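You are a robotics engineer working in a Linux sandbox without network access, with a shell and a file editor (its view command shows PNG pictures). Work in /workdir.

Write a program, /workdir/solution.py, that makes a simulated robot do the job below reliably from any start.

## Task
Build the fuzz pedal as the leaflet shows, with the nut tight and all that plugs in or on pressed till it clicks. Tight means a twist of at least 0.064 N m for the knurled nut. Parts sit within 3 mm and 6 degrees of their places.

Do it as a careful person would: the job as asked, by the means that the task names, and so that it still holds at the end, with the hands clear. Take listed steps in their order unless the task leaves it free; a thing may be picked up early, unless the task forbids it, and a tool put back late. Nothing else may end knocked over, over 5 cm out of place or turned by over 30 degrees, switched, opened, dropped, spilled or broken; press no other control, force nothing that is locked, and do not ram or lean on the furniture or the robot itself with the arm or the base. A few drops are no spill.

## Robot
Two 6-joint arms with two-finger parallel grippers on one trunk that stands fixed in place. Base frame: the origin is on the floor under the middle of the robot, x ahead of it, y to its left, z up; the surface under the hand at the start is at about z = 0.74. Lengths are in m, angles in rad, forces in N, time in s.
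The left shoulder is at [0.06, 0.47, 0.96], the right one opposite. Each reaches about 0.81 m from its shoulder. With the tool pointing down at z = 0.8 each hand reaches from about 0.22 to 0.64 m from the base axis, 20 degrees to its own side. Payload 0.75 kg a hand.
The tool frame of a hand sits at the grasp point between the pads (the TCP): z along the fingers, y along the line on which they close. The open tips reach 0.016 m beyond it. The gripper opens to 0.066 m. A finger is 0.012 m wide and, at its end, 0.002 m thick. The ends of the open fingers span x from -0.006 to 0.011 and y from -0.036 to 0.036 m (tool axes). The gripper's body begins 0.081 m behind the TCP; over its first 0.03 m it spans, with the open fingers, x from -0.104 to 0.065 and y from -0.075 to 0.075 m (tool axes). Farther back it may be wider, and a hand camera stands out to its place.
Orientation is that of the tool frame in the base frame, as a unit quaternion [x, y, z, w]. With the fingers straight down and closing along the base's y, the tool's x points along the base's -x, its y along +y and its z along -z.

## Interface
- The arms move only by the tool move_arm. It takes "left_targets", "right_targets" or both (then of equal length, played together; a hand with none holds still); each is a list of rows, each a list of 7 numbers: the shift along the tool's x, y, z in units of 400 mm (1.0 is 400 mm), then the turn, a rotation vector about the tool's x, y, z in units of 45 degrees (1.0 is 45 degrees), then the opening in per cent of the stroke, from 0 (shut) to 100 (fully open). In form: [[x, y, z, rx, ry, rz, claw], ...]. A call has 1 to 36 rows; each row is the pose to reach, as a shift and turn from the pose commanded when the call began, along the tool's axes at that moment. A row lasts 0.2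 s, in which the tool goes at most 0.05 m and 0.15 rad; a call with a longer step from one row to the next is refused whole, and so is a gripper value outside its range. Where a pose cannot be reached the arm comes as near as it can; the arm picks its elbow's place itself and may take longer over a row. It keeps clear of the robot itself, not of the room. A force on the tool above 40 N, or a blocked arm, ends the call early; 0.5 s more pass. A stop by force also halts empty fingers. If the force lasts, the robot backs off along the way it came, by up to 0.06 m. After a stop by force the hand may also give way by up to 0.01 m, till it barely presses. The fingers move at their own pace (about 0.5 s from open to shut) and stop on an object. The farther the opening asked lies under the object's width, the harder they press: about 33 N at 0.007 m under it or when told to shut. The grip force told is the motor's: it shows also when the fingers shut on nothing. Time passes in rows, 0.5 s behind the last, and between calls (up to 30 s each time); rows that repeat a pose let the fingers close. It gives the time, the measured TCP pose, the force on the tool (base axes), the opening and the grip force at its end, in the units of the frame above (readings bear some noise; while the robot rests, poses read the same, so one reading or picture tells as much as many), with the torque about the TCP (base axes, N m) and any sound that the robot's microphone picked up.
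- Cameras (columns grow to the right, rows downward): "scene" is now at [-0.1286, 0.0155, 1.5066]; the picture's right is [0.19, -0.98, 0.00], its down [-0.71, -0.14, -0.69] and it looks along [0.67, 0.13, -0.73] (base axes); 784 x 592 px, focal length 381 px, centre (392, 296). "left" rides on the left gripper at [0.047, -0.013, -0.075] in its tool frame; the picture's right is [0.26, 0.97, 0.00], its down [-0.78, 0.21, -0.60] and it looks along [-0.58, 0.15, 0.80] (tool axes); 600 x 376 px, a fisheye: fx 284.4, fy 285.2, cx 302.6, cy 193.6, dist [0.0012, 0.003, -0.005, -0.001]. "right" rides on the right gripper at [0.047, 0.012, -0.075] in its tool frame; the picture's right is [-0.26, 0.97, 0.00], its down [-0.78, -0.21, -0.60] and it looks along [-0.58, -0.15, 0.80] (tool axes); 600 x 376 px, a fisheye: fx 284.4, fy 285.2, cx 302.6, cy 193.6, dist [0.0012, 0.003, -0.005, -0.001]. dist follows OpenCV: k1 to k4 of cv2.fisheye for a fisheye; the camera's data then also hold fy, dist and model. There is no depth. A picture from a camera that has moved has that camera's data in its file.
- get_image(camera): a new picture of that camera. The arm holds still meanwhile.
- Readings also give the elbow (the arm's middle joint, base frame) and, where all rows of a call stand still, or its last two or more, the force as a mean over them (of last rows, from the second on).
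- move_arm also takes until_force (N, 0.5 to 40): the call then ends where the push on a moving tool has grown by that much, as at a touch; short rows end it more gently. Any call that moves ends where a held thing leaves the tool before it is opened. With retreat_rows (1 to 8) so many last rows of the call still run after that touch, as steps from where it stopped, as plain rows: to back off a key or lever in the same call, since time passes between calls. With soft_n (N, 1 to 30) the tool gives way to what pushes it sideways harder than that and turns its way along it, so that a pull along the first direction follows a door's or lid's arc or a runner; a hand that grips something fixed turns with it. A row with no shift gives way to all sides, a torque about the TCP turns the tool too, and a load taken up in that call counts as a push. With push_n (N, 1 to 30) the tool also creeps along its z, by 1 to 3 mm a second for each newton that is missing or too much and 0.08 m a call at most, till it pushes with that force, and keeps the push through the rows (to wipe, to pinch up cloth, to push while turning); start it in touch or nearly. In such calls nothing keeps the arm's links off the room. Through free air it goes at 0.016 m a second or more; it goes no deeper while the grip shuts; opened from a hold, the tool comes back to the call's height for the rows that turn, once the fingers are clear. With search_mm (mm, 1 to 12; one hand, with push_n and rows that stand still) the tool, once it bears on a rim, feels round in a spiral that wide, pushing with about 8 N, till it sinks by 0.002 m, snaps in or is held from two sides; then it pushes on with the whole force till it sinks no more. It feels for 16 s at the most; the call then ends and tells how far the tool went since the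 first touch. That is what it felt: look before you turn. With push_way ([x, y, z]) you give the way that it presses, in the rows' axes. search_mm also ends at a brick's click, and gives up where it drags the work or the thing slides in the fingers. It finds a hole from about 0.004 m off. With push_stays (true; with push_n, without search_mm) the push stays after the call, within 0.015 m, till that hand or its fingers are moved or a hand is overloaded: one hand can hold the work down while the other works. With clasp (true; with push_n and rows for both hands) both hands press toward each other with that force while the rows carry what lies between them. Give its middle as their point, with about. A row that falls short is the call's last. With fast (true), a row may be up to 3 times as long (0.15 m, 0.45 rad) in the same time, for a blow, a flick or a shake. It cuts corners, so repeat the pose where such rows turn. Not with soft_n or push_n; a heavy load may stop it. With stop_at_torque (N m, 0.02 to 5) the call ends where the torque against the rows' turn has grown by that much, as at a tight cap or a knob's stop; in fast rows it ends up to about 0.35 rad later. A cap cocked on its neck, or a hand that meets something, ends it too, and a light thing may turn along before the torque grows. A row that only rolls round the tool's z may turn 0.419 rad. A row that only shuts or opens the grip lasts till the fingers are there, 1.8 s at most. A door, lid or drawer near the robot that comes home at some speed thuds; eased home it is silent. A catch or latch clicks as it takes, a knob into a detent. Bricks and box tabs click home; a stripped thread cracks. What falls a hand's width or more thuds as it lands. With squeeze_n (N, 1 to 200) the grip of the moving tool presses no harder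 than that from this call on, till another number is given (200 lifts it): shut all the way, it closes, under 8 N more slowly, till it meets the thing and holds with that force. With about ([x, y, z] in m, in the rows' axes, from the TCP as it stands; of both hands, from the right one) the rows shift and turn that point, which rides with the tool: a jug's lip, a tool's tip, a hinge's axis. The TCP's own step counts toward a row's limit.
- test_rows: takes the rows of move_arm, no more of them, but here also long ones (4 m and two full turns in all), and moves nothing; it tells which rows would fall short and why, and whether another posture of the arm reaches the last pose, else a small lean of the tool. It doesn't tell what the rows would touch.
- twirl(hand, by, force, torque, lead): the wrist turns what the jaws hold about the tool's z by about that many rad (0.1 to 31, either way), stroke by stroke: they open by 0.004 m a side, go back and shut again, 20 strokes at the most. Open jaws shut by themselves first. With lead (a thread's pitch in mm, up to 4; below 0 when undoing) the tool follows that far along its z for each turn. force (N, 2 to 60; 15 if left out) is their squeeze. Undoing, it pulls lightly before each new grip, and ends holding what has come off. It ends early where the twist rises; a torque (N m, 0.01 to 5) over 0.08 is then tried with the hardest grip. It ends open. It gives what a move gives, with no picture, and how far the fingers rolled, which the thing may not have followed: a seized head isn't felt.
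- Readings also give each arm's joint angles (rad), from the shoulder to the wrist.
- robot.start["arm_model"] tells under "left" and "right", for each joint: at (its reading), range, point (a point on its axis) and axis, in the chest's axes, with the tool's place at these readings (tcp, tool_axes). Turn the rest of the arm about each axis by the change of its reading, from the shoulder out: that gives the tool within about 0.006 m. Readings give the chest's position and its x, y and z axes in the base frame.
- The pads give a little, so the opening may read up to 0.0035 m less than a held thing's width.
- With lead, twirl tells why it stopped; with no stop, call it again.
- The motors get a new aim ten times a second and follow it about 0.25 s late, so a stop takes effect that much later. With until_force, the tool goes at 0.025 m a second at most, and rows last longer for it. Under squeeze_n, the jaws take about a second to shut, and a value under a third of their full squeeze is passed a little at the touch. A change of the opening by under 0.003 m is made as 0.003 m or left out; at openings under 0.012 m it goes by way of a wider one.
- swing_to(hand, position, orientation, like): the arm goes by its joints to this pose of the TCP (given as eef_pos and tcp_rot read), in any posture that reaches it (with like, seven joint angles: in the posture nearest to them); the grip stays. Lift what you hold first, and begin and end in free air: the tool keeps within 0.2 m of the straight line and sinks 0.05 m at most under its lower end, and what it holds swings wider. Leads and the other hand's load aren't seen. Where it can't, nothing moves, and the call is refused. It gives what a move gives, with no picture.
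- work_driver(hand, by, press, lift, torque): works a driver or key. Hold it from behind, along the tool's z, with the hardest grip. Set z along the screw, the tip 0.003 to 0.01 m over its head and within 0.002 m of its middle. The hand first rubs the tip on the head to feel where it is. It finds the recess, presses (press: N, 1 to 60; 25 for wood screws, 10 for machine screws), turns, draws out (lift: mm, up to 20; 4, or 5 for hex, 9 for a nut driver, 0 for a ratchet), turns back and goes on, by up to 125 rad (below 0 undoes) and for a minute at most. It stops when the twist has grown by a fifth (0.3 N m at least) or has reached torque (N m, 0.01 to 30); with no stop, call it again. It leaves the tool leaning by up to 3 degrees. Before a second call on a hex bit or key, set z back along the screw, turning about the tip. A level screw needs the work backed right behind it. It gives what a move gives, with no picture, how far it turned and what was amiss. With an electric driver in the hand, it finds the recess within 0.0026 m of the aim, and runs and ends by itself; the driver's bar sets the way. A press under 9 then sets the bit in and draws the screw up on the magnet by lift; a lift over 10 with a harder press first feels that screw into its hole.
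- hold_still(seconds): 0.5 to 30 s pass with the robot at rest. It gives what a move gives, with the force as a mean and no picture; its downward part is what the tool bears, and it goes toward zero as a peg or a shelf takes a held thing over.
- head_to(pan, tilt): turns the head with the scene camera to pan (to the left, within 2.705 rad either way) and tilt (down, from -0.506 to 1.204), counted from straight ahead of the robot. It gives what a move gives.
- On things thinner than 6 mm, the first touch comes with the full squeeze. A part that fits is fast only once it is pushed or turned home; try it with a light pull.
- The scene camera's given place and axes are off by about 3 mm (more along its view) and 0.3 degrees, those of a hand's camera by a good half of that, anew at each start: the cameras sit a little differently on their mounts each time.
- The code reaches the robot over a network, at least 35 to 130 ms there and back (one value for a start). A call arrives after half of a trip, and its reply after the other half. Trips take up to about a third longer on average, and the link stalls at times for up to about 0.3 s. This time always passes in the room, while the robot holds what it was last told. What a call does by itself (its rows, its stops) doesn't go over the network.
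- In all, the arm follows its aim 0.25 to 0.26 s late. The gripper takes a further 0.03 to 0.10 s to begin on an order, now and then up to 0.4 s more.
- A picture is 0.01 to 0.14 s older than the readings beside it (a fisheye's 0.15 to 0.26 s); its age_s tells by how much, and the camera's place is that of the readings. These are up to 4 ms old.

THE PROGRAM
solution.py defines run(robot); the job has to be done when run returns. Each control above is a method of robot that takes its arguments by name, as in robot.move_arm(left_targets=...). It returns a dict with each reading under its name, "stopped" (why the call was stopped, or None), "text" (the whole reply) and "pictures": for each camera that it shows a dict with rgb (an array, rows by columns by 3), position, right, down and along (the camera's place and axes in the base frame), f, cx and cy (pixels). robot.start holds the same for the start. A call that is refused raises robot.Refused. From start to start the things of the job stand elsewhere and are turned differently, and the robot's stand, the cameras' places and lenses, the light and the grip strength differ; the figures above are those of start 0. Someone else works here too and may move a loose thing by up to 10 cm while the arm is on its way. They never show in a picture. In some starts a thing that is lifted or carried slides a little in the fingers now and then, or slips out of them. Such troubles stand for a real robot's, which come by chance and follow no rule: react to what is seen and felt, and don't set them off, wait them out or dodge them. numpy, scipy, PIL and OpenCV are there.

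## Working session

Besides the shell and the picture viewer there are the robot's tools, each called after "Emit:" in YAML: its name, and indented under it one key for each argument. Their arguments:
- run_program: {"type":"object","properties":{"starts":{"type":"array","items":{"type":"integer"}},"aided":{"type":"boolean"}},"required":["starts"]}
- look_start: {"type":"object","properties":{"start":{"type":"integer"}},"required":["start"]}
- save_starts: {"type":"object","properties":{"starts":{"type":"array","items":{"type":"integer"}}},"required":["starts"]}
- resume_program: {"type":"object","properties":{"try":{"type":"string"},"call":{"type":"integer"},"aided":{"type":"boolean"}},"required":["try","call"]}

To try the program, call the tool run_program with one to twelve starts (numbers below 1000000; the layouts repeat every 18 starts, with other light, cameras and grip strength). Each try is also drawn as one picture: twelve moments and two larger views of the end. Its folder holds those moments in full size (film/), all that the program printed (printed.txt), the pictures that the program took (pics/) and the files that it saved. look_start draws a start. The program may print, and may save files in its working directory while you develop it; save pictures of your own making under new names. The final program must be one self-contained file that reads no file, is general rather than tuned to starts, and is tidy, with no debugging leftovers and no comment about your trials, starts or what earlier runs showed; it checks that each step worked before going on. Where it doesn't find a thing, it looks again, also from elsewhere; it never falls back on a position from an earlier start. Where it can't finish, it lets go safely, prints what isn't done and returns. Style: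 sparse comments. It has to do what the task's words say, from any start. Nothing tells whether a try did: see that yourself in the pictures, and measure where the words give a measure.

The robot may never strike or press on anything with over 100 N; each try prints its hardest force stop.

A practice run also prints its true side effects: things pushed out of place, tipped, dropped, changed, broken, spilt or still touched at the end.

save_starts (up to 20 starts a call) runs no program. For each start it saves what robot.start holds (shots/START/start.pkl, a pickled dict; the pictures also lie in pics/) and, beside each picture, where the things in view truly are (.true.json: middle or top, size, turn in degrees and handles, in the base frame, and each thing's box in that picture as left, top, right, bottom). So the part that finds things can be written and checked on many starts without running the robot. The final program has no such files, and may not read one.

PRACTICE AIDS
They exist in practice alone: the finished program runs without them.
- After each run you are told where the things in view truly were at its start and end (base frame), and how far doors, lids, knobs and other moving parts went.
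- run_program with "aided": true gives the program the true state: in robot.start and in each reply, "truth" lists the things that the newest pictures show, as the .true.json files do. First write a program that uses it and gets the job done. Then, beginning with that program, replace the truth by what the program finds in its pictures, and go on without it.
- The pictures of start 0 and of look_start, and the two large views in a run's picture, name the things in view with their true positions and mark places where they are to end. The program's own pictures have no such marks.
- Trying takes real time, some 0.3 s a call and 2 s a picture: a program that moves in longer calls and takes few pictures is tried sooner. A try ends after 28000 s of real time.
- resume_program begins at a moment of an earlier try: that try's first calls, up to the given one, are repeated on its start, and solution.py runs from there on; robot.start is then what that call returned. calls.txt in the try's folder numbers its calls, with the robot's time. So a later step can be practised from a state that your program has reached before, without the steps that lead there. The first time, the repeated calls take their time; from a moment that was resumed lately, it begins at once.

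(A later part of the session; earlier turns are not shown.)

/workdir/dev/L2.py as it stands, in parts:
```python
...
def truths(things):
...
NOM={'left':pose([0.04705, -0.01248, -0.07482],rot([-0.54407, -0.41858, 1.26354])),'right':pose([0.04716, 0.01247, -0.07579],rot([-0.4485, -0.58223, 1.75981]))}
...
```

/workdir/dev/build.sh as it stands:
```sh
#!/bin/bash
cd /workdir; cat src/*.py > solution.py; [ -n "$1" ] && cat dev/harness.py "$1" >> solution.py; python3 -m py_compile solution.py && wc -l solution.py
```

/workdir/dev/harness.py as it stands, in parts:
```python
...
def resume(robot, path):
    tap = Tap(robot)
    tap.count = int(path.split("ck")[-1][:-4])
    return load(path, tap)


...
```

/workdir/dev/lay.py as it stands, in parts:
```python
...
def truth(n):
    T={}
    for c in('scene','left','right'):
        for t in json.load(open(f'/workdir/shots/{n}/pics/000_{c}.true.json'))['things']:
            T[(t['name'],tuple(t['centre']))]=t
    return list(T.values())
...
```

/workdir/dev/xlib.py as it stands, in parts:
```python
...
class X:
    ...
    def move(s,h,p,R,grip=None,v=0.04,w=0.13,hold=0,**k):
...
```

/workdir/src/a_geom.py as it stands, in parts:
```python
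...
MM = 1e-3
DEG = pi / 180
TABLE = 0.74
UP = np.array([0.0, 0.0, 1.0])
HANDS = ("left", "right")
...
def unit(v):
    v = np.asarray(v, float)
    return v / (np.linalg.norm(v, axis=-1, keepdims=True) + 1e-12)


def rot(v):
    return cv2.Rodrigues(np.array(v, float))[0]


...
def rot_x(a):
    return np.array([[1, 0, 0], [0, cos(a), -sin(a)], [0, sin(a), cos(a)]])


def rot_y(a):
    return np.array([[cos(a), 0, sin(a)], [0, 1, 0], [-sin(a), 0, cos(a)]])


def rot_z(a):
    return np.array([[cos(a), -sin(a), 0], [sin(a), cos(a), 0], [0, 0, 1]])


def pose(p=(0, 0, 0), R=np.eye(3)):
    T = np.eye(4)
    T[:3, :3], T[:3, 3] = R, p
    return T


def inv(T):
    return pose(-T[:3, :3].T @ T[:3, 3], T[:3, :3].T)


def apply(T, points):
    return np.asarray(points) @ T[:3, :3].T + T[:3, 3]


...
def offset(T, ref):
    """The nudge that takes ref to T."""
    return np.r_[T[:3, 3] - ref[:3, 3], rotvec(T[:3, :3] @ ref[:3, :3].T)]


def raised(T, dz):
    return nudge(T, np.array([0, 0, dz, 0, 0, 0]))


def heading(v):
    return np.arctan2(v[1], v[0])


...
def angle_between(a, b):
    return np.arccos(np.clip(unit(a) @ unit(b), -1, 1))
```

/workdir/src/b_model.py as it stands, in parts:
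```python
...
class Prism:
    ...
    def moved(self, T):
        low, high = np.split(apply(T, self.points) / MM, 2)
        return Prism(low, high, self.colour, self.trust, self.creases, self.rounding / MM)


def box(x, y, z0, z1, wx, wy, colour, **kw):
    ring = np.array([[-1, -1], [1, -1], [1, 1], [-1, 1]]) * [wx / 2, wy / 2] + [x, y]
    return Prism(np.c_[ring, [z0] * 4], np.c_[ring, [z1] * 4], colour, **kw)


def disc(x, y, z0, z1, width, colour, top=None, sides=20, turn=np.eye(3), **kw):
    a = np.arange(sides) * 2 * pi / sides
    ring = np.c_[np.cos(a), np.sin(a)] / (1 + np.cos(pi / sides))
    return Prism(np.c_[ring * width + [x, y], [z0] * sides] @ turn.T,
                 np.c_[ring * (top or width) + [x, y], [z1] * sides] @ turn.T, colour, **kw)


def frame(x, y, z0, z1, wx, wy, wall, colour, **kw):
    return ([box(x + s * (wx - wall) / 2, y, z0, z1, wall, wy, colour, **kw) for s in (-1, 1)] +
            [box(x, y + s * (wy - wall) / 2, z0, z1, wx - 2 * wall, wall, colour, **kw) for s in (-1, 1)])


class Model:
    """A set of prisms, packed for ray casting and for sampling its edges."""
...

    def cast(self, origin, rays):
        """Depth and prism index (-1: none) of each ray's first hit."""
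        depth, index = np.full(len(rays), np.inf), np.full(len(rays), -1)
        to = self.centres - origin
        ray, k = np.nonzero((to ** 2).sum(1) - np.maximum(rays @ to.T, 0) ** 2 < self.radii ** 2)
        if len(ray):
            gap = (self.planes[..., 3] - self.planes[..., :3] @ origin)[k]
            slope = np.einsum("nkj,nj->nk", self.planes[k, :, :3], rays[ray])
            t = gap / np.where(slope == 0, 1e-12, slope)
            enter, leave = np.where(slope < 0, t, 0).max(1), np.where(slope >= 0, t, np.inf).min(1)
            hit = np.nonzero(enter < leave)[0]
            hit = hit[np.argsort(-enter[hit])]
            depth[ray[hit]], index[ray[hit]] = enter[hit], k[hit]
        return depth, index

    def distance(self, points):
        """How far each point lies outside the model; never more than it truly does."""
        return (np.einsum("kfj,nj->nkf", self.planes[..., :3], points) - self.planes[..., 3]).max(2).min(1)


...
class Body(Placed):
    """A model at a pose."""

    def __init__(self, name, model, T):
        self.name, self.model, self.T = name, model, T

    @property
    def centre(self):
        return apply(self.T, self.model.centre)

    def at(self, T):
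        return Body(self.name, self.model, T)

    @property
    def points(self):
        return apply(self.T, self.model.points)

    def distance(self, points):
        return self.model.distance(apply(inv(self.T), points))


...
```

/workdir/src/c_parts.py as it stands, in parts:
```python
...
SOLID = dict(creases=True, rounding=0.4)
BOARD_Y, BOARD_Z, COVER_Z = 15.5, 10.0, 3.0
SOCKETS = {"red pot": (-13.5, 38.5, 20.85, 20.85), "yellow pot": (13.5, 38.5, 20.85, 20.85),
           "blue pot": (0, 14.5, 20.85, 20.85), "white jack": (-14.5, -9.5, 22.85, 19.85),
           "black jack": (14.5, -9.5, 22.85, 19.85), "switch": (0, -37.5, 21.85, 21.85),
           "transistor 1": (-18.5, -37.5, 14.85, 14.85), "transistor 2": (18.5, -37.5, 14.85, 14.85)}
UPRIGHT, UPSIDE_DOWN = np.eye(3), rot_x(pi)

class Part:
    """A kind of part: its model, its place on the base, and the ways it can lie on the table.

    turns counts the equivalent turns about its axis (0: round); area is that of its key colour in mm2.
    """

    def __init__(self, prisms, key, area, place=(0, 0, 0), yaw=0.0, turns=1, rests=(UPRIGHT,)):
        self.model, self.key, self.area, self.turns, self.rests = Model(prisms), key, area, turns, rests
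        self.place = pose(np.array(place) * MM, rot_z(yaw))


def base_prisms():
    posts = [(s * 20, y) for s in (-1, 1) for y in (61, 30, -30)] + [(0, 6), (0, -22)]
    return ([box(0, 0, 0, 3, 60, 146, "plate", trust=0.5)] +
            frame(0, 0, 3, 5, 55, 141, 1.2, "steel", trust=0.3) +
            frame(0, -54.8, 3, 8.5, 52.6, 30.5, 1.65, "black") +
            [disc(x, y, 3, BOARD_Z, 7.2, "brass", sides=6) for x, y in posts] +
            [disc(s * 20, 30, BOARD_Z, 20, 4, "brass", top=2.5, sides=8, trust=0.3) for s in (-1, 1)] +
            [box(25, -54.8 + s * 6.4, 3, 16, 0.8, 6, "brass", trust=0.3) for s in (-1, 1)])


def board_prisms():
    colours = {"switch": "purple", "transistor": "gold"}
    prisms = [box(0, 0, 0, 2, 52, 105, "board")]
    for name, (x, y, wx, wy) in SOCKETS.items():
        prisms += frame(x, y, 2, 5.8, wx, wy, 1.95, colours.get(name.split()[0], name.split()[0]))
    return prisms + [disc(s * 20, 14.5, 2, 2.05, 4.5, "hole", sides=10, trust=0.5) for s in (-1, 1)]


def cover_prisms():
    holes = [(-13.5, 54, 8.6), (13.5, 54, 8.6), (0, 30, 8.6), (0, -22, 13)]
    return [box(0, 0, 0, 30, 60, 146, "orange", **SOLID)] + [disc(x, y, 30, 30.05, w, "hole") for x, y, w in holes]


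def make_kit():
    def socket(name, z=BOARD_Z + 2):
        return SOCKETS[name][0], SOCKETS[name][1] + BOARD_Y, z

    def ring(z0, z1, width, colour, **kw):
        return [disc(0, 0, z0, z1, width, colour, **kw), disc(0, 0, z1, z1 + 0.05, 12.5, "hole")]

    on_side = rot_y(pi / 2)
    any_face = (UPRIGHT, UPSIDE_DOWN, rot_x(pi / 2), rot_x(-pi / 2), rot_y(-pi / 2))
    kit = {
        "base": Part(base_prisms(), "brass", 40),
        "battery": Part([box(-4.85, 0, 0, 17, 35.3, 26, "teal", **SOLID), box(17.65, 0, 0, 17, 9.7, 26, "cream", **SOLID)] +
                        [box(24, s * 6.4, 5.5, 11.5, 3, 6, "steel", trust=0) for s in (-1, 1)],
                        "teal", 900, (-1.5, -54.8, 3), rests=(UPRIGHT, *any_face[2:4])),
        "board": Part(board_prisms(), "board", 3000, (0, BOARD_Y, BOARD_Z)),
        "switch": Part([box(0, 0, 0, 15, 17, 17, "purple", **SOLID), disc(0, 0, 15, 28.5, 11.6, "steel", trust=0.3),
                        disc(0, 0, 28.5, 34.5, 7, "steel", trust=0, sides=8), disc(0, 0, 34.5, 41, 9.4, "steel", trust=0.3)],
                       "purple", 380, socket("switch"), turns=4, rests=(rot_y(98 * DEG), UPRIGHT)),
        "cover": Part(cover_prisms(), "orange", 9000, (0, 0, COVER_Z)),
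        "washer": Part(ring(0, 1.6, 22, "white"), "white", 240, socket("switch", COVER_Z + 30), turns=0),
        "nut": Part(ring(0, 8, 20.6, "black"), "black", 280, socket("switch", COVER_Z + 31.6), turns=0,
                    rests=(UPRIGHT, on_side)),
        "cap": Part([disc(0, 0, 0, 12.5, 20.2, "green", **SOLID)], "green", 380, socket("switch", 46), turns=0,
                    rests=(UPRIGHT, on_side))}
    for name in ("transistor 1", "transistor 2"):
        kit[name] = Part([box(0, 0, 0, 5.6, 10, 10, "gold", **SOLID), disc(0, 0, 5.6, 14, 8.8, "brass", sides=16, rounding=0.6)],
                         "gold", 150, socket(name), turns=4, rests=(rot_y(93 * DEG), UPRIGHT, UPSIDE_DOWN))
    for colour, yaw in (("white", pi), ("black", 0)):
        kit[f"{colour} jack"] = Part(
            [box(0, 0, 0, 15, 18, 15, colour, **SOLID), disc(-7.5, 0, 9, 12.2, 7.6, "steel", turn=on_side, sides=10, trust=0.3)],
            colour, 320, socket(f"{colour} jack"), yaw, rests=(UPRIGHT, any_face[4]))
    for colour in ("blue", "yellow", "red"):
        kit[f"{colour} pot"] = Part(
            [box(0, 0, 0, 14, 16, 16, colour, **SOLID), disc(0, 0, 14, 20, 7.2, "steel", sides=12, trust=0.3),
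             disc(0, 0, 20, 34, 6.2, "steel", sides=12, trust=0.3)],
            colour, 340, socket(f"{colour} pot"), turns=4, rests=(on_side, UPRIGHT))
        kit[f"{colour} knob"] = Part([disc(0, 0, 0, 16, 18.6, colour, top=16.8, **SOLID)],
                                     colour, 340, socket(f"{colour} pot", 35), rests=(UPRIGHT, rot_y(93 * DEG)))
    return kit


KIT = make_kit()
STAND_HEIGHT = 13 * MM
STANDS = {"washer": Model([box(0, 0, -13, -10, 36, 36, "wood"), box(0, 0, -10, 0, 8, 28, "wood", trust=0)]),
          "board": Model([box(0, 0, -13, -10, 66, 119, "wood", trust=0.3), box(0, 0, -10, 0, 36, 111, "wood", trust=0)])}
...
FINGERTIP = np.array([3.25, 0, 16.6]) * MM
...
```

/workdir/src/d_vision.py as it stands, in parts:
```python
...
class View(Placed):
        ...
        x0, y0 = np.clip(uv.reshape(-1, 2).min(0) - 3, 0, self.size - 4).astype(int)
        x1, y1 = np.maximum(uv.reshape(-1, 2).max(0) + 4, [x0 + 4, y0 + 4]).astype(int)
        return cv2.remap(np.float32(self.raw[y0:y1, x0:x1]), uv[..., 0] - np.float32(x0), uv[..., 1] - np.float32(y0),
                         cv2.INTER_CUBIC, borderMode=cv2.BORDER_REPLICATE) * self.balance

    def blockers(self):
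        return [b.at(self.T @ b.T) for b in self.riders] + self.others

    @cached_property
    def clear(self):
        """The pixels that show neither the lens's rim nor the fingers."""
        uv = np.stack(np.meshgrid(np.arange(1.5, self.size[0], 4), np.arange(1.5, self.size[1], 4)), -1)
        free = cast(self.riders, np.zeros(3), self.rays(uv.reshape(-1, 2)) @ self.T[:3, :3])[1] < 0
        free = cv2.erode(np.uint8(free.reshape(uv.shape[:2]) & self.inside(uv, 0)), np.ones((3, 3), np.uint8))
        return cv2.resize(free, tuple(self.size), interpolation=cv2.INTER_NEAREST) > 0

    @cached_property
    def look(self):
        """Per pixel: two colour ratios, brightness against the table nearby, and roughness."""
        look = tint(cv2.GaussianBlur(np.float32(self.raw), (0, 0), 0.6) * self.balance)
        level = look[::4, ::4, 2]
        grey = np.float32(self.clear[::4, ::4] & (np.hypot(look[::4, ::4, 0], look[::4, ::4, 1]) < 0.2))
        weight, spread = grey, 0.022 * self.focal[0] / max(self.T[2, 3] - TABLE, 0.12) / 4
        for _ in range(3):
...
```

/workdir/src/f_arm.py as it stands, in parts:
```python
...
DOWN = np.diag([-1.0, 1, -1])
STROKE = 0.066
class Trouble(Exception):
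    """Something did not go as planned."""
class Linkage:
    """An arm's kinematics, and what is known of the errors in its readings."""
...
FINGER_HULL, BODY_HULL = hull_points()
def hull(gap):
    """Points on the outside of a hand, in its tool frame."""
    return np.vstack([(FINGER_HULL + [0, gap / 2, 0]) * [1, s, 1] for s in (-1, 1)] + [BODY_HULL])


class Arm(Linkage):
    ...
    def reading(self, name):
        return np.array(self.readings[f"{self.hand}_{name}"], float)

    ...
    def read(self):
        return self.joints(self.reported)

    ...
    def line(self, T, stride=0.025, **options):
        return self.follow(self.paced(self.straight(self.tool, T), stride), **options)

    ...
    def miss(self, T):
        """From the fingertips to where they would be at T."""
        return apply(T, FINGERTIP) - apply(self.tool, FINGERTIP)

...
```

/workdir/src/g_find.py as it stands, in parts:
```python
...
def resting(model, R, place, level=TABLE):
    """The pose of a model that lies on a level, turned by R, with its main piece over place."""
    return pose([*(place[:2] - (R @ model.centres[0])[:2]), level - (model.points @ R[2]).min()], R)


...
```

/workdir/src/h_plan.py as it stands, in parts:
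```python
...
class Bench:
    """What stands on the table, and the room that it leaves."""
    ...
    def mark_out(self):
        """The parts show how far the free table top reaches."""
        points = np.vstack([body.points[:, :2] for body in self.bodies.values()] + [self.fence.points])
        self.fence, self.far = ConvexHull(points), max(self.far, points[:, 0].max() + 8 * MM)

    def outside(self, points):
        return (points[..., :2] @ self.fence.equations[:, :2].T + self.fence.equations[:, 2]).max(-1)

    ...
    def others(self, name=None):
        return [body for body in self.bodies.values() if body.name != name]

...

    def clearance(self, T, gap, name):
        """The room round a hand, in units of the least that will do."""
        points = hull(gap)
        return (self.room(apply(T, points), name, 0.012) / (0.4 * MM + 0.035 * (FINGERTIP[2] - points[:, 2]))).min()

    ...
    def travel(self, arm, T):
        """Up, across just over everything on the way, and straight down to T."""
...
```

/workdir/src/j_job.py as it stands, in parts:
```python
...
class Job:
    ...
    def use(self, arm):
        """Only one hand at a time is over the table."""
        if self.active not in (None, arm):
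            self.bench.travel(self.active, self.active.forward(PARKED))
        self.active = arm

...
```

```bash
cd /workdir; python3 - <<'EOF'
s=open('src/c_parts.py').read()
a=s.index("class Part:"); b=s.index("def base_prisms")
s=s[:a]+'''class Hold:
    """Where fingers may pinch a part: along its x (0), its y (1) or any way round (None), tips by depths under centre."""

    def __init__(self, centre, axis, width, depths, merit=0.0):
        self.centre, self.axis, self.width = np.array(centre) * MM, axis, width * MM
        self.depths, self.merit = np.array(depths) * MM, merit


class Part:
    """A kind of part: its model, its holds, its place on the base, and the ways it can lie on the table.

    area is that of its key colour in mm2; turns counts its equivalent turns about its axis (0: round);
    it meets what takes it at entry mm over its place.
    """

    def __init__(self, prisms, key, area, holds, place=(0, 0, 0), entry=0.0, yaw=0.0, turns=1, rests=(UPRIGHT,)):
        self.model, self.key, self.area, self.holds, self.turns, self.rests = Model(prisms), key, area, holds, turns, rests
        self.place, self.entry = pose(np.array(place) * MM, rot_z(yaw)), entry * MM


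'''+s[b:]
a=s.index("def make_kit"); b=s.index("KIT = make_kit()")
s=s[:a]+'''def make_kit():
    def socket(name, z=BOARD_Z + 2):
        return SOCKETS[name][0], SOCKETS[name][1] + BOARD_Y, z

    def ring(z0, z1, width, colour, **kw):
        return [disc(0, 0, z0, z1, width, colour, **kw), disc(0, 0, z1, z1 + 0.05, 12.5, "hole")]

    def square(z, width, depths):
        return [Hold((0, 0, z), axis, width, depths) for axis in (0, 1)]

    on_side, on_face = rot_y(pi / 2), (rot_x(pi / 2), rot_x(-pi / 2))
    kit = {
        "base": Part(base_prisms(), "brass", 40,
                     [Hold((0, -3, 1.5), 0, 60, [1]), Hold((0, -8, 7), 1, 35.4, [3], -0.3)]),
        "battery": Part([box(-4.85, 0, 0, 17, 35.3, 26, "teal", **SOLID), box(17.65, 0, 0, 17, 9.7, 26, "cream", **SOLID)] +
                        [box(24, s * 6.4, 5.5, 11.5, 3, 6, "steel", trust=0) for s in (-1, 1)], "teal", 900,
                        [Hold((0, 0, 11), 1, 26, [6, 3.5]), Hold((0, 0, 8.5), 0, 51, [3], -1)],
                        (-1.5, -54.8, 3), 5.5, rests=(UPRIGHT, *on_face)),
        "board": Part(board_prisms(), "board", 3000,
                      [Hold((0, 0, 1), 0, 52, [3.5]), Hold((0, 14.5, 4.5), 1, 20.85, [2], -1)], (0, BOARD_Y, BOARD_Z), 10),
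        "switch": Part([box(0, 0, 0, 15, 17, 17, "purple", **SOLID), disc(0, 0, 15, 28.5, 11.6, "steel", trust=0.3),
                        disc(0, 0, 28.5, 34.5, 7, "steel", trust=0, sides=8), disc(0, 0, 34.5, 41, 9.4, "steel", trust=0.3)],
                       "purple", 380, square(8.5, 17, [5.5, 3.3, 1.5]), socket("switch"), 3.8, turns=4,
                       rests=(rot_y(98 * DEG), UPRIGHT)),
        "cover": Part(cover_prisms(), "orange", 9000, [Hold((0, y, 22), 0, 60, [8], -abs(y) / 40) for y in (0, -20, 20)],
                      (0, 0, COVER_Z), 22),
        "washer": Part(ring(0, 1.6, 22, "white"), "white", 240, [Hold((0, 0, 0.8), None, 22, [2])],
                       socket("switch", COVER_Z + 30), 20, turns=0),
        "nut": Part(ring(0, 8, 20.6, "black"), "black", 280, [Hold((0, 0, 4.5), None, 20.6, [3])],
                    socket("switch", COVER_Z + 31.6), 18.4, turns=0, rests=(UPRIGHT, on_side)),
        "cap": Part([disc(0, 0, 0, 12.5, 20.2, "green", **SOLID)], "green", 380, [Hold((0, 0, 7), None, 20.2, [4])],
                    socket("switch", 46), 7, turns=0, rests=(UPRIGHT, on_side))}
    for name in ("transistor 1", "transistor 2"):
        kit[name] = Part([box(0, 0, 0, 5.6, 10, 10, "gold", **SOLID), disc(0, 0, 5.6, 14, 8.8, "brass", sides=16, rounding=0.6)],
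                         "gold", 150, square(5.5, 10, [4]) + square(8.5, 8.8, [2]), socket(name), 3.8, turns=4,
                         rests=(rot_y(93 * DEG), UPRIGHT, UPSIDE_DOWN))
    for colour, yaw in (("white", pi), ("black", 0)):
        kit[f"{colour} jack"] = Part(
            [box(0, 0, 0, 15, 18, 15, colour, **SOLID), disc(-7.5, 0, 9, 12.2, 7.6, "steel", turn=on_side, sides=10, trust=0.3)],
            colour, 320, [Hold((0, 0, 8), 1, 15, [5, 2.8, 1])], socket(f"{colour} jack"), 3.8, yaw, rests=(UPRIGHT, rot_y(-pi / 2)))
    for colour in ("blue", "yellow", "red"):
        kit[f"{colour} pot"] = Part(
            [box(0, 0, 0, 14, 16, 16, colour, **SOLID), disc(0, 0, 14, 20, 7.2, "steel", sides=12, trust=0.3),
             disc(0, 0, 20, 34, 6.2, "steel", sides=12, trust=0.3)],
            colour, 340, square(8, 16, [5, 2.8, 0.5]), socket(f"{colour} pot"), 3.8, turns=4, rests=(on_side, UPRIGHT))
        kit[f"{colour} knob"] = Part([disc(0, 0, 0, 16, 18.6, colour, top=16.8, **SOLID)], colour, 340,
                                     [Hold((0, 0, 9), None, 18.2, [5, 3])], socket(f"{colour} pot", 35), 11,
                                     rests=(UPRIGHT, rot_y(93 * DEG)))
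    return kit


'''+s[b:]
open('src/c_parts.py','w').write(s)
EOF
cat > src/i_moves.py <<'EOF'


class Move:
    """A way for an arm to take a body to a goal; grasp is the tool's pose in the body's frame."""

    def __init__(self, arm, body, grasp, width, spare, goal):
        self.arm, self.body, self.grasp, self.width, self.spare, self.goal = arm, body, grasp, width, spare, goal


def grasps(body, holds, steepest):
    """Tool poses that pinch a body with a level closing line, each with its hold and merit."""
    R, found = body.T[:3, :3], []
    for hold in holds:
        if hold.axis is not None:
            closings = [s * R[:, hold.axis] for s in (-1, 1)]
        elif abs(R[2, 2]) > 0.9:
            closings = [rot_z(a * DEG)[:, 0] for a in range(0, 360, 15)]
        else:
            closings = [s * unit(np.cross(UP, R[:, 2])) for s in (-1, 1)]
        for y, tilt, depth in itertools.product(closings, np.arange(-49, 50, 7) * DEG, hold.depths):
            if abs(y[2]) < 0.3 and abs(tilt) <= steepest:
                z = unit(np.cross(y, UP) * sin(tilt) + np.cross(y, np.cross(y, UP)) * cos(tilt))
                tip = apply(body.T, hold.centre) + z * (depth - 5 * MM * abs(sin(tilt))) / cos(tilt)
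                turn = np.array([np.cross(y, z), y, z]).T
                found.append((pose(tip - turn @ FINGERTIP, turn), hold, hold.merit + 80 * (depth - hold.depths[0])))
    return found


def ease(arm, tools):
    """How well an arm manages these tool poses; minus infinity where it does not."""
    higher = tools + pose([0, 0, 0.05]) - np.eye(4)
    leeway = np.minimum(arm.leeway(tools), arm.leeway(higher))
    lowest = (tools[:, 2, :3] @ BODY_HULL[[0, 11, -16, -5]].T).min(1) + tools[:, 2, 3]
    return np.where((leeway > 0) & (lowest > TABLE + 3 * MM), np.minimum(leeway / 0.3, 1) - 2 * (1 + tools[:, 2, 2]), -np.inf)


class Planner:
    """Chooses arms, grasps and places to set things down."""

    def __init__(self, bench, arms):
        self.bench, self.arms, self.builder, self.parts = bench, arms, None, dict(KIT)

    def taking(self, body, tool, hold):
        """The spare opening with which the hand can go down round a body, and its merit."""
        if body.distance(apply(tool, hull(hold.width + 1.2 * MM)[:2 * len(FINGER_HULL)])).min() < 0:
            return 0, -np.inf
        for spare, merit in ((12 * MM, 0), (8 * MM, -0.3), (5 * MM, -0.8)):
            spare = min(spare, STROKE - hold.width)
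            clearance = min(self.bench.clearance(tool, hold.width + s, body.name) for s in (0, spare))
            if clearance >= 1:
                return spare, merit + min(clearance, 3) / 4
        return 0, -np.inf

    def transfer(self, body, goal_sets, arms, steepest=pi, facing=None):
        """The best move of a body to each set of goal poses in turn, where there is one.

        facing is a point on whose side the camera should be at the goal.
        """
        options = grasps(body, self.parts[body.name].holds, steepest)
        if not options:
            return
        tools, takes = np.array([tool for tool, _, _ in options]), {}
        starts = np.array([ease(arm, tools) + [merit for _, _, merit in options] for arm in arms])
        for goals in goal_sets:
            pairs = []
            for arm, start in zip(arms, starts):
                usable = np.nonzero(start > -np.inf)[0]
                for goal in goals if len(usable) else ():
                    ends = goal @ inv(body.T) @ tools[usable]
                    merits = start[usable] + ease(arm, ends)
                    if facing is not None:
                        merits += 0.4 * np.clip(ends[:, :2, 0] @ (facing - goal[:3, 3])[:2] / 0.02, -1, 1)
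                    pairs += [(merits[k], arm, usable[k], goal, ends[k]) for k in np.nonzero(merits > -np.inf)[0]]
            best, tried = (-np.inf, None), 0
            for merit, arm, i, goal, end in sorted(pairs, key=lambda pair: -pair[0]):
                if merit + 1.5 < best[0] or tried > (40 if best[1] else 250):
                    break
                hold = options[i][1]
                if i not in takes:
                    takes[i] = self.taking(body, tools[i], hold)
                    starts[:, i] += min(takes[i][1] * np.isinf(takes[i][1]), 0) if takes[i][0] == 0 else 0
                if takes[i][0]:
                    tried += 1
                    clearance = self.bench.clearance(end, hold.width + LET_GO, body.name)
                    merit += takes[i][1] + min(clearance, 3) / 4
                    if clearance >= 1 and merit > best[0]:
                        best = merit, Move(arm, body, inv(body.T) @ tools[i], hold.width, takes[i][0], goal)
            if best[1]:
                yield best[1]

    def fitting(self, body):
        """The move that takes a body straight to its place on the pedal, if there is one."""
        part, pedal = self.parts[body.name], self.bench.bodies["base"]
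        if body.T[2, 2] < 0.95:
            return None
        place = raised(pedal.T @ part.place, WASHER_DROP * (body.name == "washer"))
        count = part.turns or 12
        goals = [place @ pose(R=rot_z(2 * pi * k / count)) for k in range(count)]
        thin = body.name in STANDS
        return next(self.transfer(body, [goals], self.arms if thin else [self.builder], 36 * DEG if thin else 0.0,
                                  pedal.centre), None)

    def spots(self, body):
        """Free places on the table within easy reach of the builder, the best first."""
        places = np.array([(x, y, TABLE) for x in np.arange(0.22, 0.6, 0.015) for y in np.arange(-0.36, 0.36, 0.015)])
        gaps = self.bench.free_space(places, body.name) - min(body.model.radius, 0.035)
        reach = np.linalg.norm((places - self.builder.shoulder)[:, :2], axis=1)
        merits = np.minimum(gaps, 0.03) / 0.015 - np.maximum(np.abs(reach - 0.45) - 0.08, 0) / 0.04
        merits -= np.linalg.norm(places - body.centre, axis=1) / 0.15
        chosen = []
        for i in np.argsort(-merits):
            if gaps[i] > 0.006 and 0.25 < reach[i] < 0.585 and all(np.linalg.norm(places[i] - p) > 0.035 for p in chosen):
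                chosen.append(places[i])
        return chosen[:25]

    def staging(self, body):
        """A move that sets a body down where, and how, it is easier to take on."""
        R, spots = body.T[:3, :3], self.spots(body)
        tipped = angle_between(R[:, 2], UP)
        hinge = unit(np.cross(R[:, 2], UP)) if 0.3 < tipped < 2.8 else R[:, 1]

        def search(turns, good):
            sets = ([resting(body.model, rot_z(yaw) @ rot(hinge * turn) @ R, spot)
                     for yaw in np.arange(12) * pi / 6 for turn in turns] for spot in spots)
            clear = ([goal for goal in goals if self.bench.gap_round(body.at(goal)) > 0.008] for goals in sets)
            return next((move for move in self.transfer(body, clear, self.arms) if good(body.at(move.goal))), None)

        def can_stand(lying):
            return self.staging_to_stand(lying)

        if tipped < 0.3:
            return search([0], self.fitting)
        if tipped > 2.3:
            return search([pi / 2, -pi / 2], lambda lying: True)
        return search([tipped, tipped - 8 * DEG, tipped - 16 * DEG], lambda leaning: self.fitting(settled(leaning))) or search([0], self.can_tilt)

    def can_tilt(self, body):
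        """Whether the builder can take a lying body with its hand well over toward the body's top."""
        options = [o for o in grasps(body, self.parts[body.name].holds, pi) if angle_between(-o[0][:3, 2], body.T[:3, 2]) < 56 * DEG + max(-body.T[2, 2], 0)]
        eases = ease(self.builder, np.array([tool for tool, _, _ in options])) if options else []
        return any(e > 0 and self.taking(body, tool, hold)[1] > 0.4 for e, (tool, hold, _) in zip(eases, options))


def settled(body):
    """A body that was let go nearly upright, once it has fallen onto its foot."""
    axis = np.cross(body.T[:3, 2], UP)
    if body.T[2, 2] < 0.9:
        return body
    return body.at(resting(body.model, rot(unit(axis) * angle_between(body.T[:3, 2], UP)) @ body.T[:3, :3], body.T[:3, 3]))


LET_GO, WASHER_DROP = 4 * MM, 2.5 * MM
EOF
python3 - <<'EOF'
s=open('/workdir/src/h_plan.py').read()
s=s.replace('''    def clearance(self''','''    def free_space(self, points, name):
        """How far places on the table are from the nearest body but one, or from its known extent."""
        gaps = 0.01 - self.outside(points)
        for body in self.others(name):
            sides = body.footprint
            gaps = np.minimum(gaps, (points[..., :2] @ sides[:, :2].T + sides[:, 2]).max(-1))
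        return gaps

    def gap_round(self, body):
        return self.free_space(apply(body.T, body.model.lattice), body.name).min()

    def clearance(self''')
open('/workdir/src/h_plan.py','w').write(s)
s=open('/workdir/src/b_model.py').read()
s=s.replace('''    def cast(self, origin, rays):
''','''    @cached_property
    def lattice(self):
        """Points that fill the model's bounding box."""
        axes = [np.linspace(a, b, int((b - a) / 0.012) + 2) for a, b in zip(self.low, self.high)]
        return np.stack(np.meshgrid(*axes), -1).reshape(-1, 3)

    def cast(self, origin, rays):
''')
s=s.replace('''    def distance(self, points):
        return self.model.distance(apply''','''    @property
    def footprint(self):
        """The lines round what it covers of the table."""
        if self.traced is not self.T:
            self.traced, self.sides = self.T, ConvexHull(self.points[:, :2]).equations
        return self.sides

    def distance(self, points):
        return self.model.distance(apply''')
s=s.replace("self.name, self.model, self.T = name, model, T","self.name, self.model, self.T, self.traced = name, model, T, None")
open('/workdir/src/b_model.py','w').write(s)
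EOF
python3 - <<'EOF'
import sys; sys.path.insert(0,'/workdir/dev')
from lay import truth
import numpy as np
for n in range(18):
    T=truth(n); o=[]
    for k in('pedal base','circuit board','pedal cover','switch washer'):
        t=[t for t in T if t['name']==k]
        if not t: o.append(k+' none'); continue
        t=t[0]; c=np.array(t['centre'][:2]); r=[]
        for s in(1,-1):
            d=c-[.06,.47*s]; a=np.degrees(np.arctan2(d[1],d[0])); r.append('%.2f/%2d'%(np.hypot(*d),abs((t['yaw']+90-a+90)%180-90)))
        o.append('%s (%.2f %5.2f) %s'%(k.split()[1],*c,' '.join(r)))
    print(n,len(T),' | '.join(o))
EOF
```

```text
0 16 base (0.44  0.01) 0.60/61 0.61/40 | board (0.47  0.10) 0.55/34 0.70/62 | cover (0.43 -0.10) 0.68/60 0.52/40 | washer (0.56 -0.16) 0.81/55 0.59/27
1 16 base (0.37 -0.06) 0.62/59 0.51/52 | board (0.41  0.06) 0.54/66 0.63/39 | cover (0.39 -0.20) 0.75/63 0.43/39 | washer (0.47 -0.28) 0.85/41 0.45/45
2 16 base (0.41  0.09) 0.52/40 0.66/64 | board (0.44  0.22) 0.46/33 0.79/60 | cover (0.44  0.00) 0.60/50 0.61/51 | washer (0.52 -0.08) 0.71/55 0.60/35
3 16 base (0.35 -0.37) 0.89/75 0.31/13 | board (0.51  0.05) 0.61/39 0.69/53 | cover (0.44 -0.12) 0.70/80 0.52/ 0 | washer (0.57 -0.17) 0.82/70 0.59/11
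4 16 base (0.44 -0.07) 0.66/50 0.56/50 | board (0.46  0.06) 0.58/50 0.66/47 | cover (0.42 -0.17) 0.73/61 0.47/38 | washer (0.54 -0.27) 0.88/46 0.52/32
5 16 base (0.38  0.01) 0.56/50 0.58/61 | board (0.54  0.09) 0.61/61 0.74/26 | cover (0.45 -0.08) 0.67/53 0.55/46 | washer (0.44 -0.18) 0.75/60 0.48/36
6 16 base (0.64 -0.19) 0.87/41 0.64/63 | board (0.53  0.10) 0.60/35 0.74/53 | cover (0.58 -0.03) 0.72/49 0.68/34 | washer (0.55 -0.27) 0.89/81 0.53/ 2
7 16 base (0.53 -0.15) 0.78/54 0.56/33 | board (0.48 -0.05) 0.67/81 0.59/15 | cover (0.36 -0.32) 0.84/14 0.33/68 | washer (0.60 -0.27) 0.92/18 0.58/55
8 16 base (0.43 -0.17) 0.74/62 0.48/36 | board (0.39 -0.09) 0.65/57 0.51/51 | cover (0.46 -0.44) 1.00/57 0.40/13 | washer (0.53 -0.25) 0.86/79 0.52/ 3
9 16 base (0.44 -0.05) 0.64/56 0.56/22 | board (0.47  0.12) 0.54/22 0.72/73 | cover (0.31 -0.18) 0.70/ 8 0.38/54 | washer (0.53 -0.22) 0.83/37 0.54/46
10 16 base (0.39 -0.04) 0.61/56 0.54/52 | board (0.42  0.04) 0.57/54 0.62/50 | cover (0.35 -0.21) 0.74/19 0.39/51 | washer (0.43 -0.16) 0.73/38 0.49/61
11 16 base (0.44  0.07) 0.56/21 0.66/79 | board (0.49  0.18) 0.52/29 0.78/60 | cover (0.49 -0.04) 0.67/48 0.61/46 | washer (0.65 -0.07) 0.81/36 0.71/39
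12 16 base (0.47 -0.16) 0.75/58 0.51/36 | board (0.48 -0.06) 0.68/29 0.58/67 | cover (0.49 -0.25) 0.84/58 0.49/27 | switch washer none
13 16 base (0.40 -0.12) 0.68/60 0.49/45 | board (0.42 -0.04) 0.63/57 0.56/47 | cover (0.42 -0.22) 0.78/57 0.44/39 | washer (0.47 -0.32) 0.89/65 0.44/17
14 16 base (0.45 -0.03) 0.63/47 0.59/53 | board (0.48  0.10) 0.56/41 0.71/53 | cover (0.45 -0.14) 0.72/55 0.51/42 | washer (0.51 -0.26) 0.86/53 0.49/29
15 16 base (0.29 -0.10) 0.62/16 0.43/36 | board (0.49  0.09) 0.57/33 0.71/60 | cover (0.47 -0.15) 0.74/55 0.52/39 | washer (0.52 -0.24) 0.84/73 0.52/ 9
16 16 base (0.44 -0.09) 0.68/55 0.54/44 | board (0.43  0.01) 0.59/30 0.61/72 | cover (0.44 -0.18) 0.75/68 0.48/28 | washer (0.49 -0.26) 0.85/64 0.48/21
17 16 base (0.45 -0.07) 0.67/57 0.56/42 | board (0.40  0.05) 0.55/31 0.62/75 | cover (0.46 -0.17) 0.75/45 0.50/50 | washer (0.48 -0.27) 0.85/46 0.47/39
```

```bash
cd /workdir; python3 - <<'EOF'
s=open('src/i_moves.py').read()
s=s.replace('''        def can_stand(lying):
            return self.staging_to_stand(lying)

''','')
s=s.replace('''                    starts[:, i] += min(takes[i][1] * np.isinf(takes[i][1]), 0) if takes[i][0] == 0 else 0
''','''                    if not takes[i][0]:
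                        starts[:, i] = -np.inf
''')
s=s.replace('''    def can_tilt(''','''    def workplace(self, thin):
        """Chooses the builder, and gives the move (or None) that sets the pedal where it and these thin parts serve."""
        pedal = self.bench.bodies["base"]
        outline = pedal.model.lattice[pedal.model.lattice[:, 2] == 0]
        work = np.array([part.place[:3, 3] for part in KIT.values()])
        poses = np.array([pedal.T] + [pose([x, y, TABLE], rot_z(yaw * DEG)) for x in np.arange(0.25, 0.52, 0.015)
                                      for y in np.arange(-0.24, 0.24, 0.015) for yaw in range(0, 360, 15)])

        def placed(points):
            return (poses[:, :3, :3] @ points.T + poses[:, :3, 3:]).transpose(0, 2, 1)

        gaps = self.bench.free_space(placed(outline), "base").min(1)
        reaches = np.array([np.linalg.norm((placed(work) - arm.shoulder)[..., :2], axis=2).max(1) for arm in self.arms])
        merits = np.minimum(gaps, 0.03) / 0.015 - np.maximum(reaches - 0.54, 0) / 0.03 - np.maximum(reaches[::-1] - 0.62, 0) / 0.1
        merits[:, 0] += 1
        merits[(reaches > 0.585) | (gaps < 0.006)] = -np.inf
        tried = []
        for k, i in zip(*np.unravel_index(np.argsort(-merits, axis=None), merits.shape)):
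            if merits[k, i] == -np.inf or len(tried) > 60:
                break
            if any(k == j and np.abs(apply(T, work) - apply(poses[i], work)).max() < 0.025 for j, T in tried):
                continue
            tried.append((k, poses[i]))
            self.builder, self.bench.bodies["base"] = self.arms[k], pedal.at(poses[i])
            serves = all(self.fitting(self.bench.bodies[name]) for name in thin)
            self.bench.bodies["base"] = pedal
            move = serves and i and next(self.transfer(pedal, [[poses[i]]], self.arms), None)
            if serves and (move or not i):
                print("workplace", self.builder.hand, poses[i][:2, 3], heading(poses[i][:, 1]) / DEG, "gap", gaps[i], reaches[:, i], len(tried))
                return move or None
        raise Trouble("there is no room to build in")

    def add(self, name):
        """Makes a fitted part a piece of the pedal."""
        part, pedal = KIT[name], copy.copy(self.parts["base"])
        pedal.model = Model(pedal.model.prisms + [prism.moved(part.place) for prism in part.model.prisms])
        if part.model.radius > 0.04:
            pedal.key, pedal.area = part.key, part.area
        self.parts["base"] = pedal
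        self.bench.bodies["base"].model = pedal.model
        self.bench.bodies.pop(name, None)

    def can_tilt(''')
s+='''ORDER = ["battery", "board", "transistor 1", "transistor 2", "black jack", "white jack", "blue pot", "yellow pot", "red pot",
         "switch", "cover", "washer", "nut", "cap", "blue knob", "yellow knob", "red knob"]
'''
open('src/i_moves.py','w').write(s)
EOF
cat > dev/tplan.py <<'EOF'
exec(open('/workdir/dev/L2.py').read())
sys.path.insert(0,'/workdir/dev'); from lay import truth
def layout(n):
    B=Bench(); 
    for k,T in truths(truth(n)):
        if k in B.bodies: k='transistor 2'
        B.bodies[k]=Body(k,KIT[k].model,T)
        if k in STANDS: B.bodies[k+' stand']=Body(k+' stand',STANDS[k],T)
    B.mark_out(); return B
def desc(m):
    a,b=m.body.T@m.grasp,m.goal@m.grasp; t=lambda T:angle_between(T[:3,2],-UP)/DEG
    return f"{m.arm.hand[0]}{t(a):.0f}>{t(b):.0f}"+(f"~{m.spare*1e3:.0f}" if m.spare<.01 else '')
for n in map(int,sys.argv[1:]):
    B=layout(n); P=Planner(B,[Linkage(h,NOM[h]) for h in HANDS]); out=[]; t0=time.time()
    try: m=P.workplace([k for k in STANDS if k in B.bodies])
    except Trouble as e: print(n,e,time.time()-t0); continue
    if m: out.append('base '+desc(m)); B.bodies['base'].T=m.goal
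    t1=time.time()
    for k in ORDER:
        if k in B.bodies:
            o=[]
            for i in range(4):
                b=B.bodies[k]; m=P.fitting(b)
                if m: o.append(desc(m)); break
                m=P.staging(b)
                if not m: o.append('FAIL'); break
                o.append(desc(m)); B.bodies[k]=settled(b.at(m.goal))
            out.append(k+' '+','.join(o))
        P.add(k)
    print(n,'; '.join(out),f'{t1-t0:.0f}s {time.time()-t1:.0f}s',flush=True)
EOF
export OMP_NUM_THREADS=1; (timeout 500 python3 dev/tplan.py 0 1 2 3 4 5 6 7 8 > /tmp/a.txt 2>&1 & timeout 500 python3 dev/tplan.py 9 10 11 12 13 14 15 16 17 > /tmp/b.txt 2>&1; wait); cat /tmp/a.txt /tmp/b.txt
```

```text
workplace left [0.34 0.05] 75.0 gap 0.019936677559560412 [0.55 0.64] 1
0 base l21>21; battery l14>14,l0>0; board l7>7; transistor 1 l21>21,l28>49,l0>0; transistor 2 l42>35,l0>0; black jack FAIL; white jack l0>0; blue pot l35>39,l0>0; yellow pot FAIL; red pot l0>0,l28>46,l0>0; switch l21>61,l0>0; cover FAIL; washer r21>21; nut r21>21,l0>0; yellow knob r21>21,l0>0; red knob l42>42,l0>0 2s 3s
workplace right [ 0.37 -0.06] 3.508354649267438e-15 gap 0.03595338661048886 [0.66 0.55] 1
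1 battery l0>0,r0>0; board r21>21; transistor 1 l42>35,r0>0; transistor 2 r21>56,r0>0; black jack r0>0; white jack r0>0; blue pot FAIL; yellow pot FAIL; red pot l21>53,r0>0; switch r42>40,r0>0; cover r0>0~6; washer r0>0; nut r42>42,r0>0; yellow knob r0>0; red knob r0>0 2s 2s
workplace left [0.4  0.11] 180.0 gap 0.028133494668737408 [0.54 0.7 ] 1
2 base l0>0; battery l0>0; board l0>0; transistor 1 FAIL; black jack l0>0; white jack l0>0; blue pot l28>46,l0>0; yellow pot l35>39,l0>0; red pot l35>39,l0>0; switch l42>40,l0>0; cover l0>0~6; washer r35>35; nut l0>0; blue knob r0>0,l0>0; yellow knob r28>28,l0>0; red knob r14>14,l0>0 2s 2s
workplace left [0.31 0.05] 90.0 gap 0.011096768317558292 [0.54 0.63] 1
3 base r14>14; battery l0>0; board l14>14; transistor 1 l49>28,l0>0; transistor 2 l42>35,l0>0; black jack l0>0; white jack l0>0; blue pot r42>32,l0>0; yellow pot l0>0,l28>46,l0>0; red pot l21>53,l0>0; switch l7>7,l42>40,l0>0; cover r21>21~6,l0>0~6; washer r14>14; nut r21>21,l0>0; yellow knob r21>21,l0>0; red knob r21>21,l0>0 2s 2s
workplace left [0.34 0.06] 90.0 gap 0.02712938118041197 [0.54 0.65] 1
4 base r21>21~6; battery FAIL; board l14>14; transistor 1 r28>49,l0>0; transistor 2 l42>35,l0>0; black jack l0>0; white jack l0>0; blue pot l0>0,l35>39,l0>0; yellow pot l14>60,l0>0; red pot l42>32,l0>0; switch r42>42,l42>40,l0>0; cover FAIL; washer r14>14; nut r7>7,l0>0; yellow knob r42>42,l0>0; red knob r7>7,l0>0 2s 3s
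workplace left [0.37 0.06] 180.0 gap 0.03386172132718557 [0.55 0.64] 1
5 base l7>7; battery l0>0; board l14>14; transistor 1 l28>49,l0>0; transistor 2 FAIL; black jack l14>14,l0>0; white jack l0>0; blue pot l0>0,l28>46,l0>0; yellow pot l21>53,l0>0; red pot r14>60~8,l0>0; switch l42>40,l0>0; cover r42>42~6,l0>0~6; washer r21>21; nut r21>21,l0>0; yellow knob r0>0,l0>0; red knob l28>28,l0>0 2s 2s
workplace right [ 0.36 -0.09] 90.0 gap 0.02598211368468678 [0.68 0.53] 1
6 base r21>21; battery r0>0; board l14>14; transistor 1 r35>42,r0>0; transistor 2 l35>35,r35>42,r0>0; black jack r0>0; white jack r21>21,r0>0; blue pot l35>39,r0>0; yellow pot l35>35,r35>39,r0>0; red pot l42>42,r35>39,r0>0; switch l7>7,r35>47,r0>0; cover r42>42~6,r0>0~6; washer r0>0; nut r0>0; yellow knob r0>0; red knob r0>0 2s 2s
workplace right [ 0.46 -0.18] -150.00000000000003 gap 0.023785814899720037 [0.78 0.55] 4
7 base r14>14; battery l28>28,r0>0; board r7>7; transistor 1 FAIL; transistor 2 l21>56,r0>0; black jack l28>28,r0>0; white jack r0>0; blue pot FAIL; yellow pot r21>53,r0>0; red pot r28>28,r21>53,r0>0; switch l35>47,r0>0; cover r0>0~6; washer r14>14; nut r0>0; yellow knob r0>0; red knob r0>0 2s 2s
workplace right [ 0.4  -0.18] 180.0 gap 0.02909864502663609 [0.76 0.49] 1
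8 base r0>0; battery l0>0,r0>0; board r0>0; transistor 1 l35>42,r0>0; transistor 2 l28>49,r0>0; black jack r0>0; white jack l0>0,r0>0; blue pot r28>46,r0>0; yellow pot r21>21,r28>46,r0>0; red pot l35>39,r0>0; switch l42>40,r0>0; cover r0>0~6; washer r0>0; nut r0>0; yellow knob r14>14,r0>0; red knob r0>0 2s 2s
workplace right [ 0.37 -0.04] 165.0 gap 0.031062732488512428 [0.64 0.55] 1
9 base r14>14; battery l35>35,r0>0; board l0>0; transistor 1 l35>42,r0>0; transistor 2 l28>49,r0>0; black jack l28>28,r0>0; white jack l0>0,r0>0; blue pot l35>39,r0>0; yellow pot l21>53,r0>0; red pot FAIL; switch FAIL; cover r0>0~6; washer r0>0; nut r28>28,r0>0; yellow knob r0>0; red knob r0>0 2s 1s
workplace right [ 0.39 -0.06] 180.0 gap 0.02586232715317288 [0.65 0.56] 1
10 base r0>0; battery r35>35,r0>0; board r14>14; transistor 1 l35>35,r42>35,r0>0; transistor 2 l21>56,r0>0; black jack l14>14,r0>0; white jack r21>21,r0>0; blue pot FAIL; yellow pot FAIL; red pot FAIL; switch FAIL; cover r0>0~6; washer r0>0; nut r0>0; yellow knob r0>0; red knob r0>0 2s 2s
11 there is no room to build in 2.8900742530822754
workplace right [ 0.34 -0.07] 90.0 gap 0.020000000000000066 [0.66 0.54] 1
12 base r0>0; battery r28>28,r0>0; board r14>14; transistor 1 FAIL; transistor 2 l35>35,r42>35,r0>0; black jack l0>0,r0>0; white jack r21>21,r0>0; blue pot l42>42,r42>32,r0>0; yellow pot FAIL; red pot FAIL; switch r35>47,r0>0; cover r0>0~6; cap r0>0; blue knob r21>21,r0>0; yellow knob r0>0; red knob r0>0 2s 2s
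workplace right [ 0.28 -0.04] -59.99999999999999 gap 0.01773217399041701 [0.62 0.51] 1
13 base r0>0; battery r28>28,r0>0; board r14>14; transistor 1 r21>21,r28>49,r0>0; transistor 2 l35>42,r0>0; black jack r28>28,r0>0; white jack r21>21,r0>0; blue pot l35>39,r0>0; yellow pot l35>39,r0>0; red pot r35>39,r0>0; switch r42>40,r0>0; cover r0>0~6; washer r0>0; nut r0>0; yellow knob r0>0; red knob r0>0 2s 2s
workplace right [ 0.39 -0.04] 180.0 gap 0.03271145681325846 [0.64 0.57] 1
14 base r7>7; battery r0>0; board l7>7; transistor 1 l21>21,r28>49,r0>0; transistor 2 l42>42,r42>35,r0>0; black jack r21>21,r0>0; white jack l28>28,r0>0; blue pot l35>39,r0>0; yellow pot l35>39,r0>0; red pot l35>39,r0>0; switch r42>40~8,r0>0; cover r0>0~6; washer r7>7; nut r0>0; yellow knob r0>0; red knob r0>0 2s 2s
workplace right [ 0.31 -0.04] -90.00000000000001 gap 0.030844024369024448 [0.63 0.54] 1
15 base r0>0; battery l42>42,r0>0; board l21>21; transistor 1 l42>35,r0>0; transistor 2 r42>35,r0>0; black jack l28>28,r0>0; white jack l28>28,r0>0; blue pot r35>39,r0>0; yellow pot l35>39,r0>0; red pot FAIL; switch l14>14,r42>40,r0>0; cover r0>0~6; washer r0>0; nut r0>0; yellow knob r0>0; red knob r0>0 2s 1s
workplace right [ 0.37 -0.1 ] -165.0 gap 0.021082608564882588 [0.68 0.52] 1
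16 base r0>0; battery r0>0; board r28>28; transistor 1 l21>56,r0>0; transistor 2 l21>21,r42>35,r0>0; black jack l0>0,r0>0; white jack l0>0,r0>0; blue pot l28>28,r21>53,r0>0; yellow pot l21>53,r0>0; red pot r28>28,r21>53,r0>0; switch l0>0,r28>54,r0>0; cover r0>0~6; washer r0>0; nut r0>0; yellow knob r0>0; red knob r0>0 2s 2s
workplace right [ 0.37 -0.09] -150.00000000000003 gap 0.009293565440354853 [0.66 0.54] 1
17 base r7>7; battery r42>42,r0>0; board r14>14; transistor 1 l21>56,r0>0; transistor 2 r42>35,r0>0; black jack l7>7,r0>0; white jack r42>42,r0>0; blue pot r28>46,r0>0; yellow pot l28>46,r0>0; red pot l14>60,r0>0; switch l28>54,r0>0; cover r0>0~6; washer r0>0; nut r0>0; yellow knob r0>0; red knob r0>0 2s 1s
```

```bash
cd /workdir; cat > dev/x3.py <<'EOF'
def run(robot):
    job=resume(robot,'/workdir/runs/010_start0/ck59.pkl'); B=job.bench
    for b in B.bodies.values(): b.traced=None
    arm=job.arms[0]; job.use(arm); arm.opening=.02
    for tilt in(60,-65):
        best=(-1,None)
        for x in np.arange(.28,.6,.02):
            for y in np.arange(-.05,.3,.02):
                for yaw in range(0,360,30):
                    R=rot_z(yaw*DEG)@DOWN@rot_y(tilt*DEG); T=pose(np.array([x,y,TABLE+.012])-R@FINGERTIP,R)
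                    if min(arm.leeway(T),arm.leeway(raised(T,.09)))<.1: continue
                    P=apply(T,hull(.02)); P=P[P[:,2]<TABLE+.03]; P=P[(np.abs(apply(inv(T),P)[:,1])<.04)]
                    g=B.free_space(P,None).min()
                    if g>best[0]: best=g,T
        T=best[1]; print('tilt',tilt,'gap',best[0],T[:3,3],'x axis z',T[2,0])
        B.travel(arm,raised(T,.08))
        for h in np.arange(.07,-.001,-.007):
            try: arm.line(raised(T,h),learn=h>.06)
            except Trouble as e: print(e); break
            P=apply(arm.tool,BODY_HULL); print('tip',round((apply(arm.tool,FINGERTIP)[2]-TABLE)*1e3,1),'box',round((P[:,2].min()-TABLE)*1e3,1),'miss',arm.miss(raised(T,h))*1e3,offset(arm.tool,raised(T,h))[3:]*1e3,arm.reading('ft_force'),arm.reading('moment'))
            if arm.miss(raised(T,h))[2]<-.006: break
        robot.get_image(camera='scene')
        arm.line(raised(T,.09),learn=False)
EOF
dev/build.sh dev/x3.py
```

```text
1546 solution.py
```

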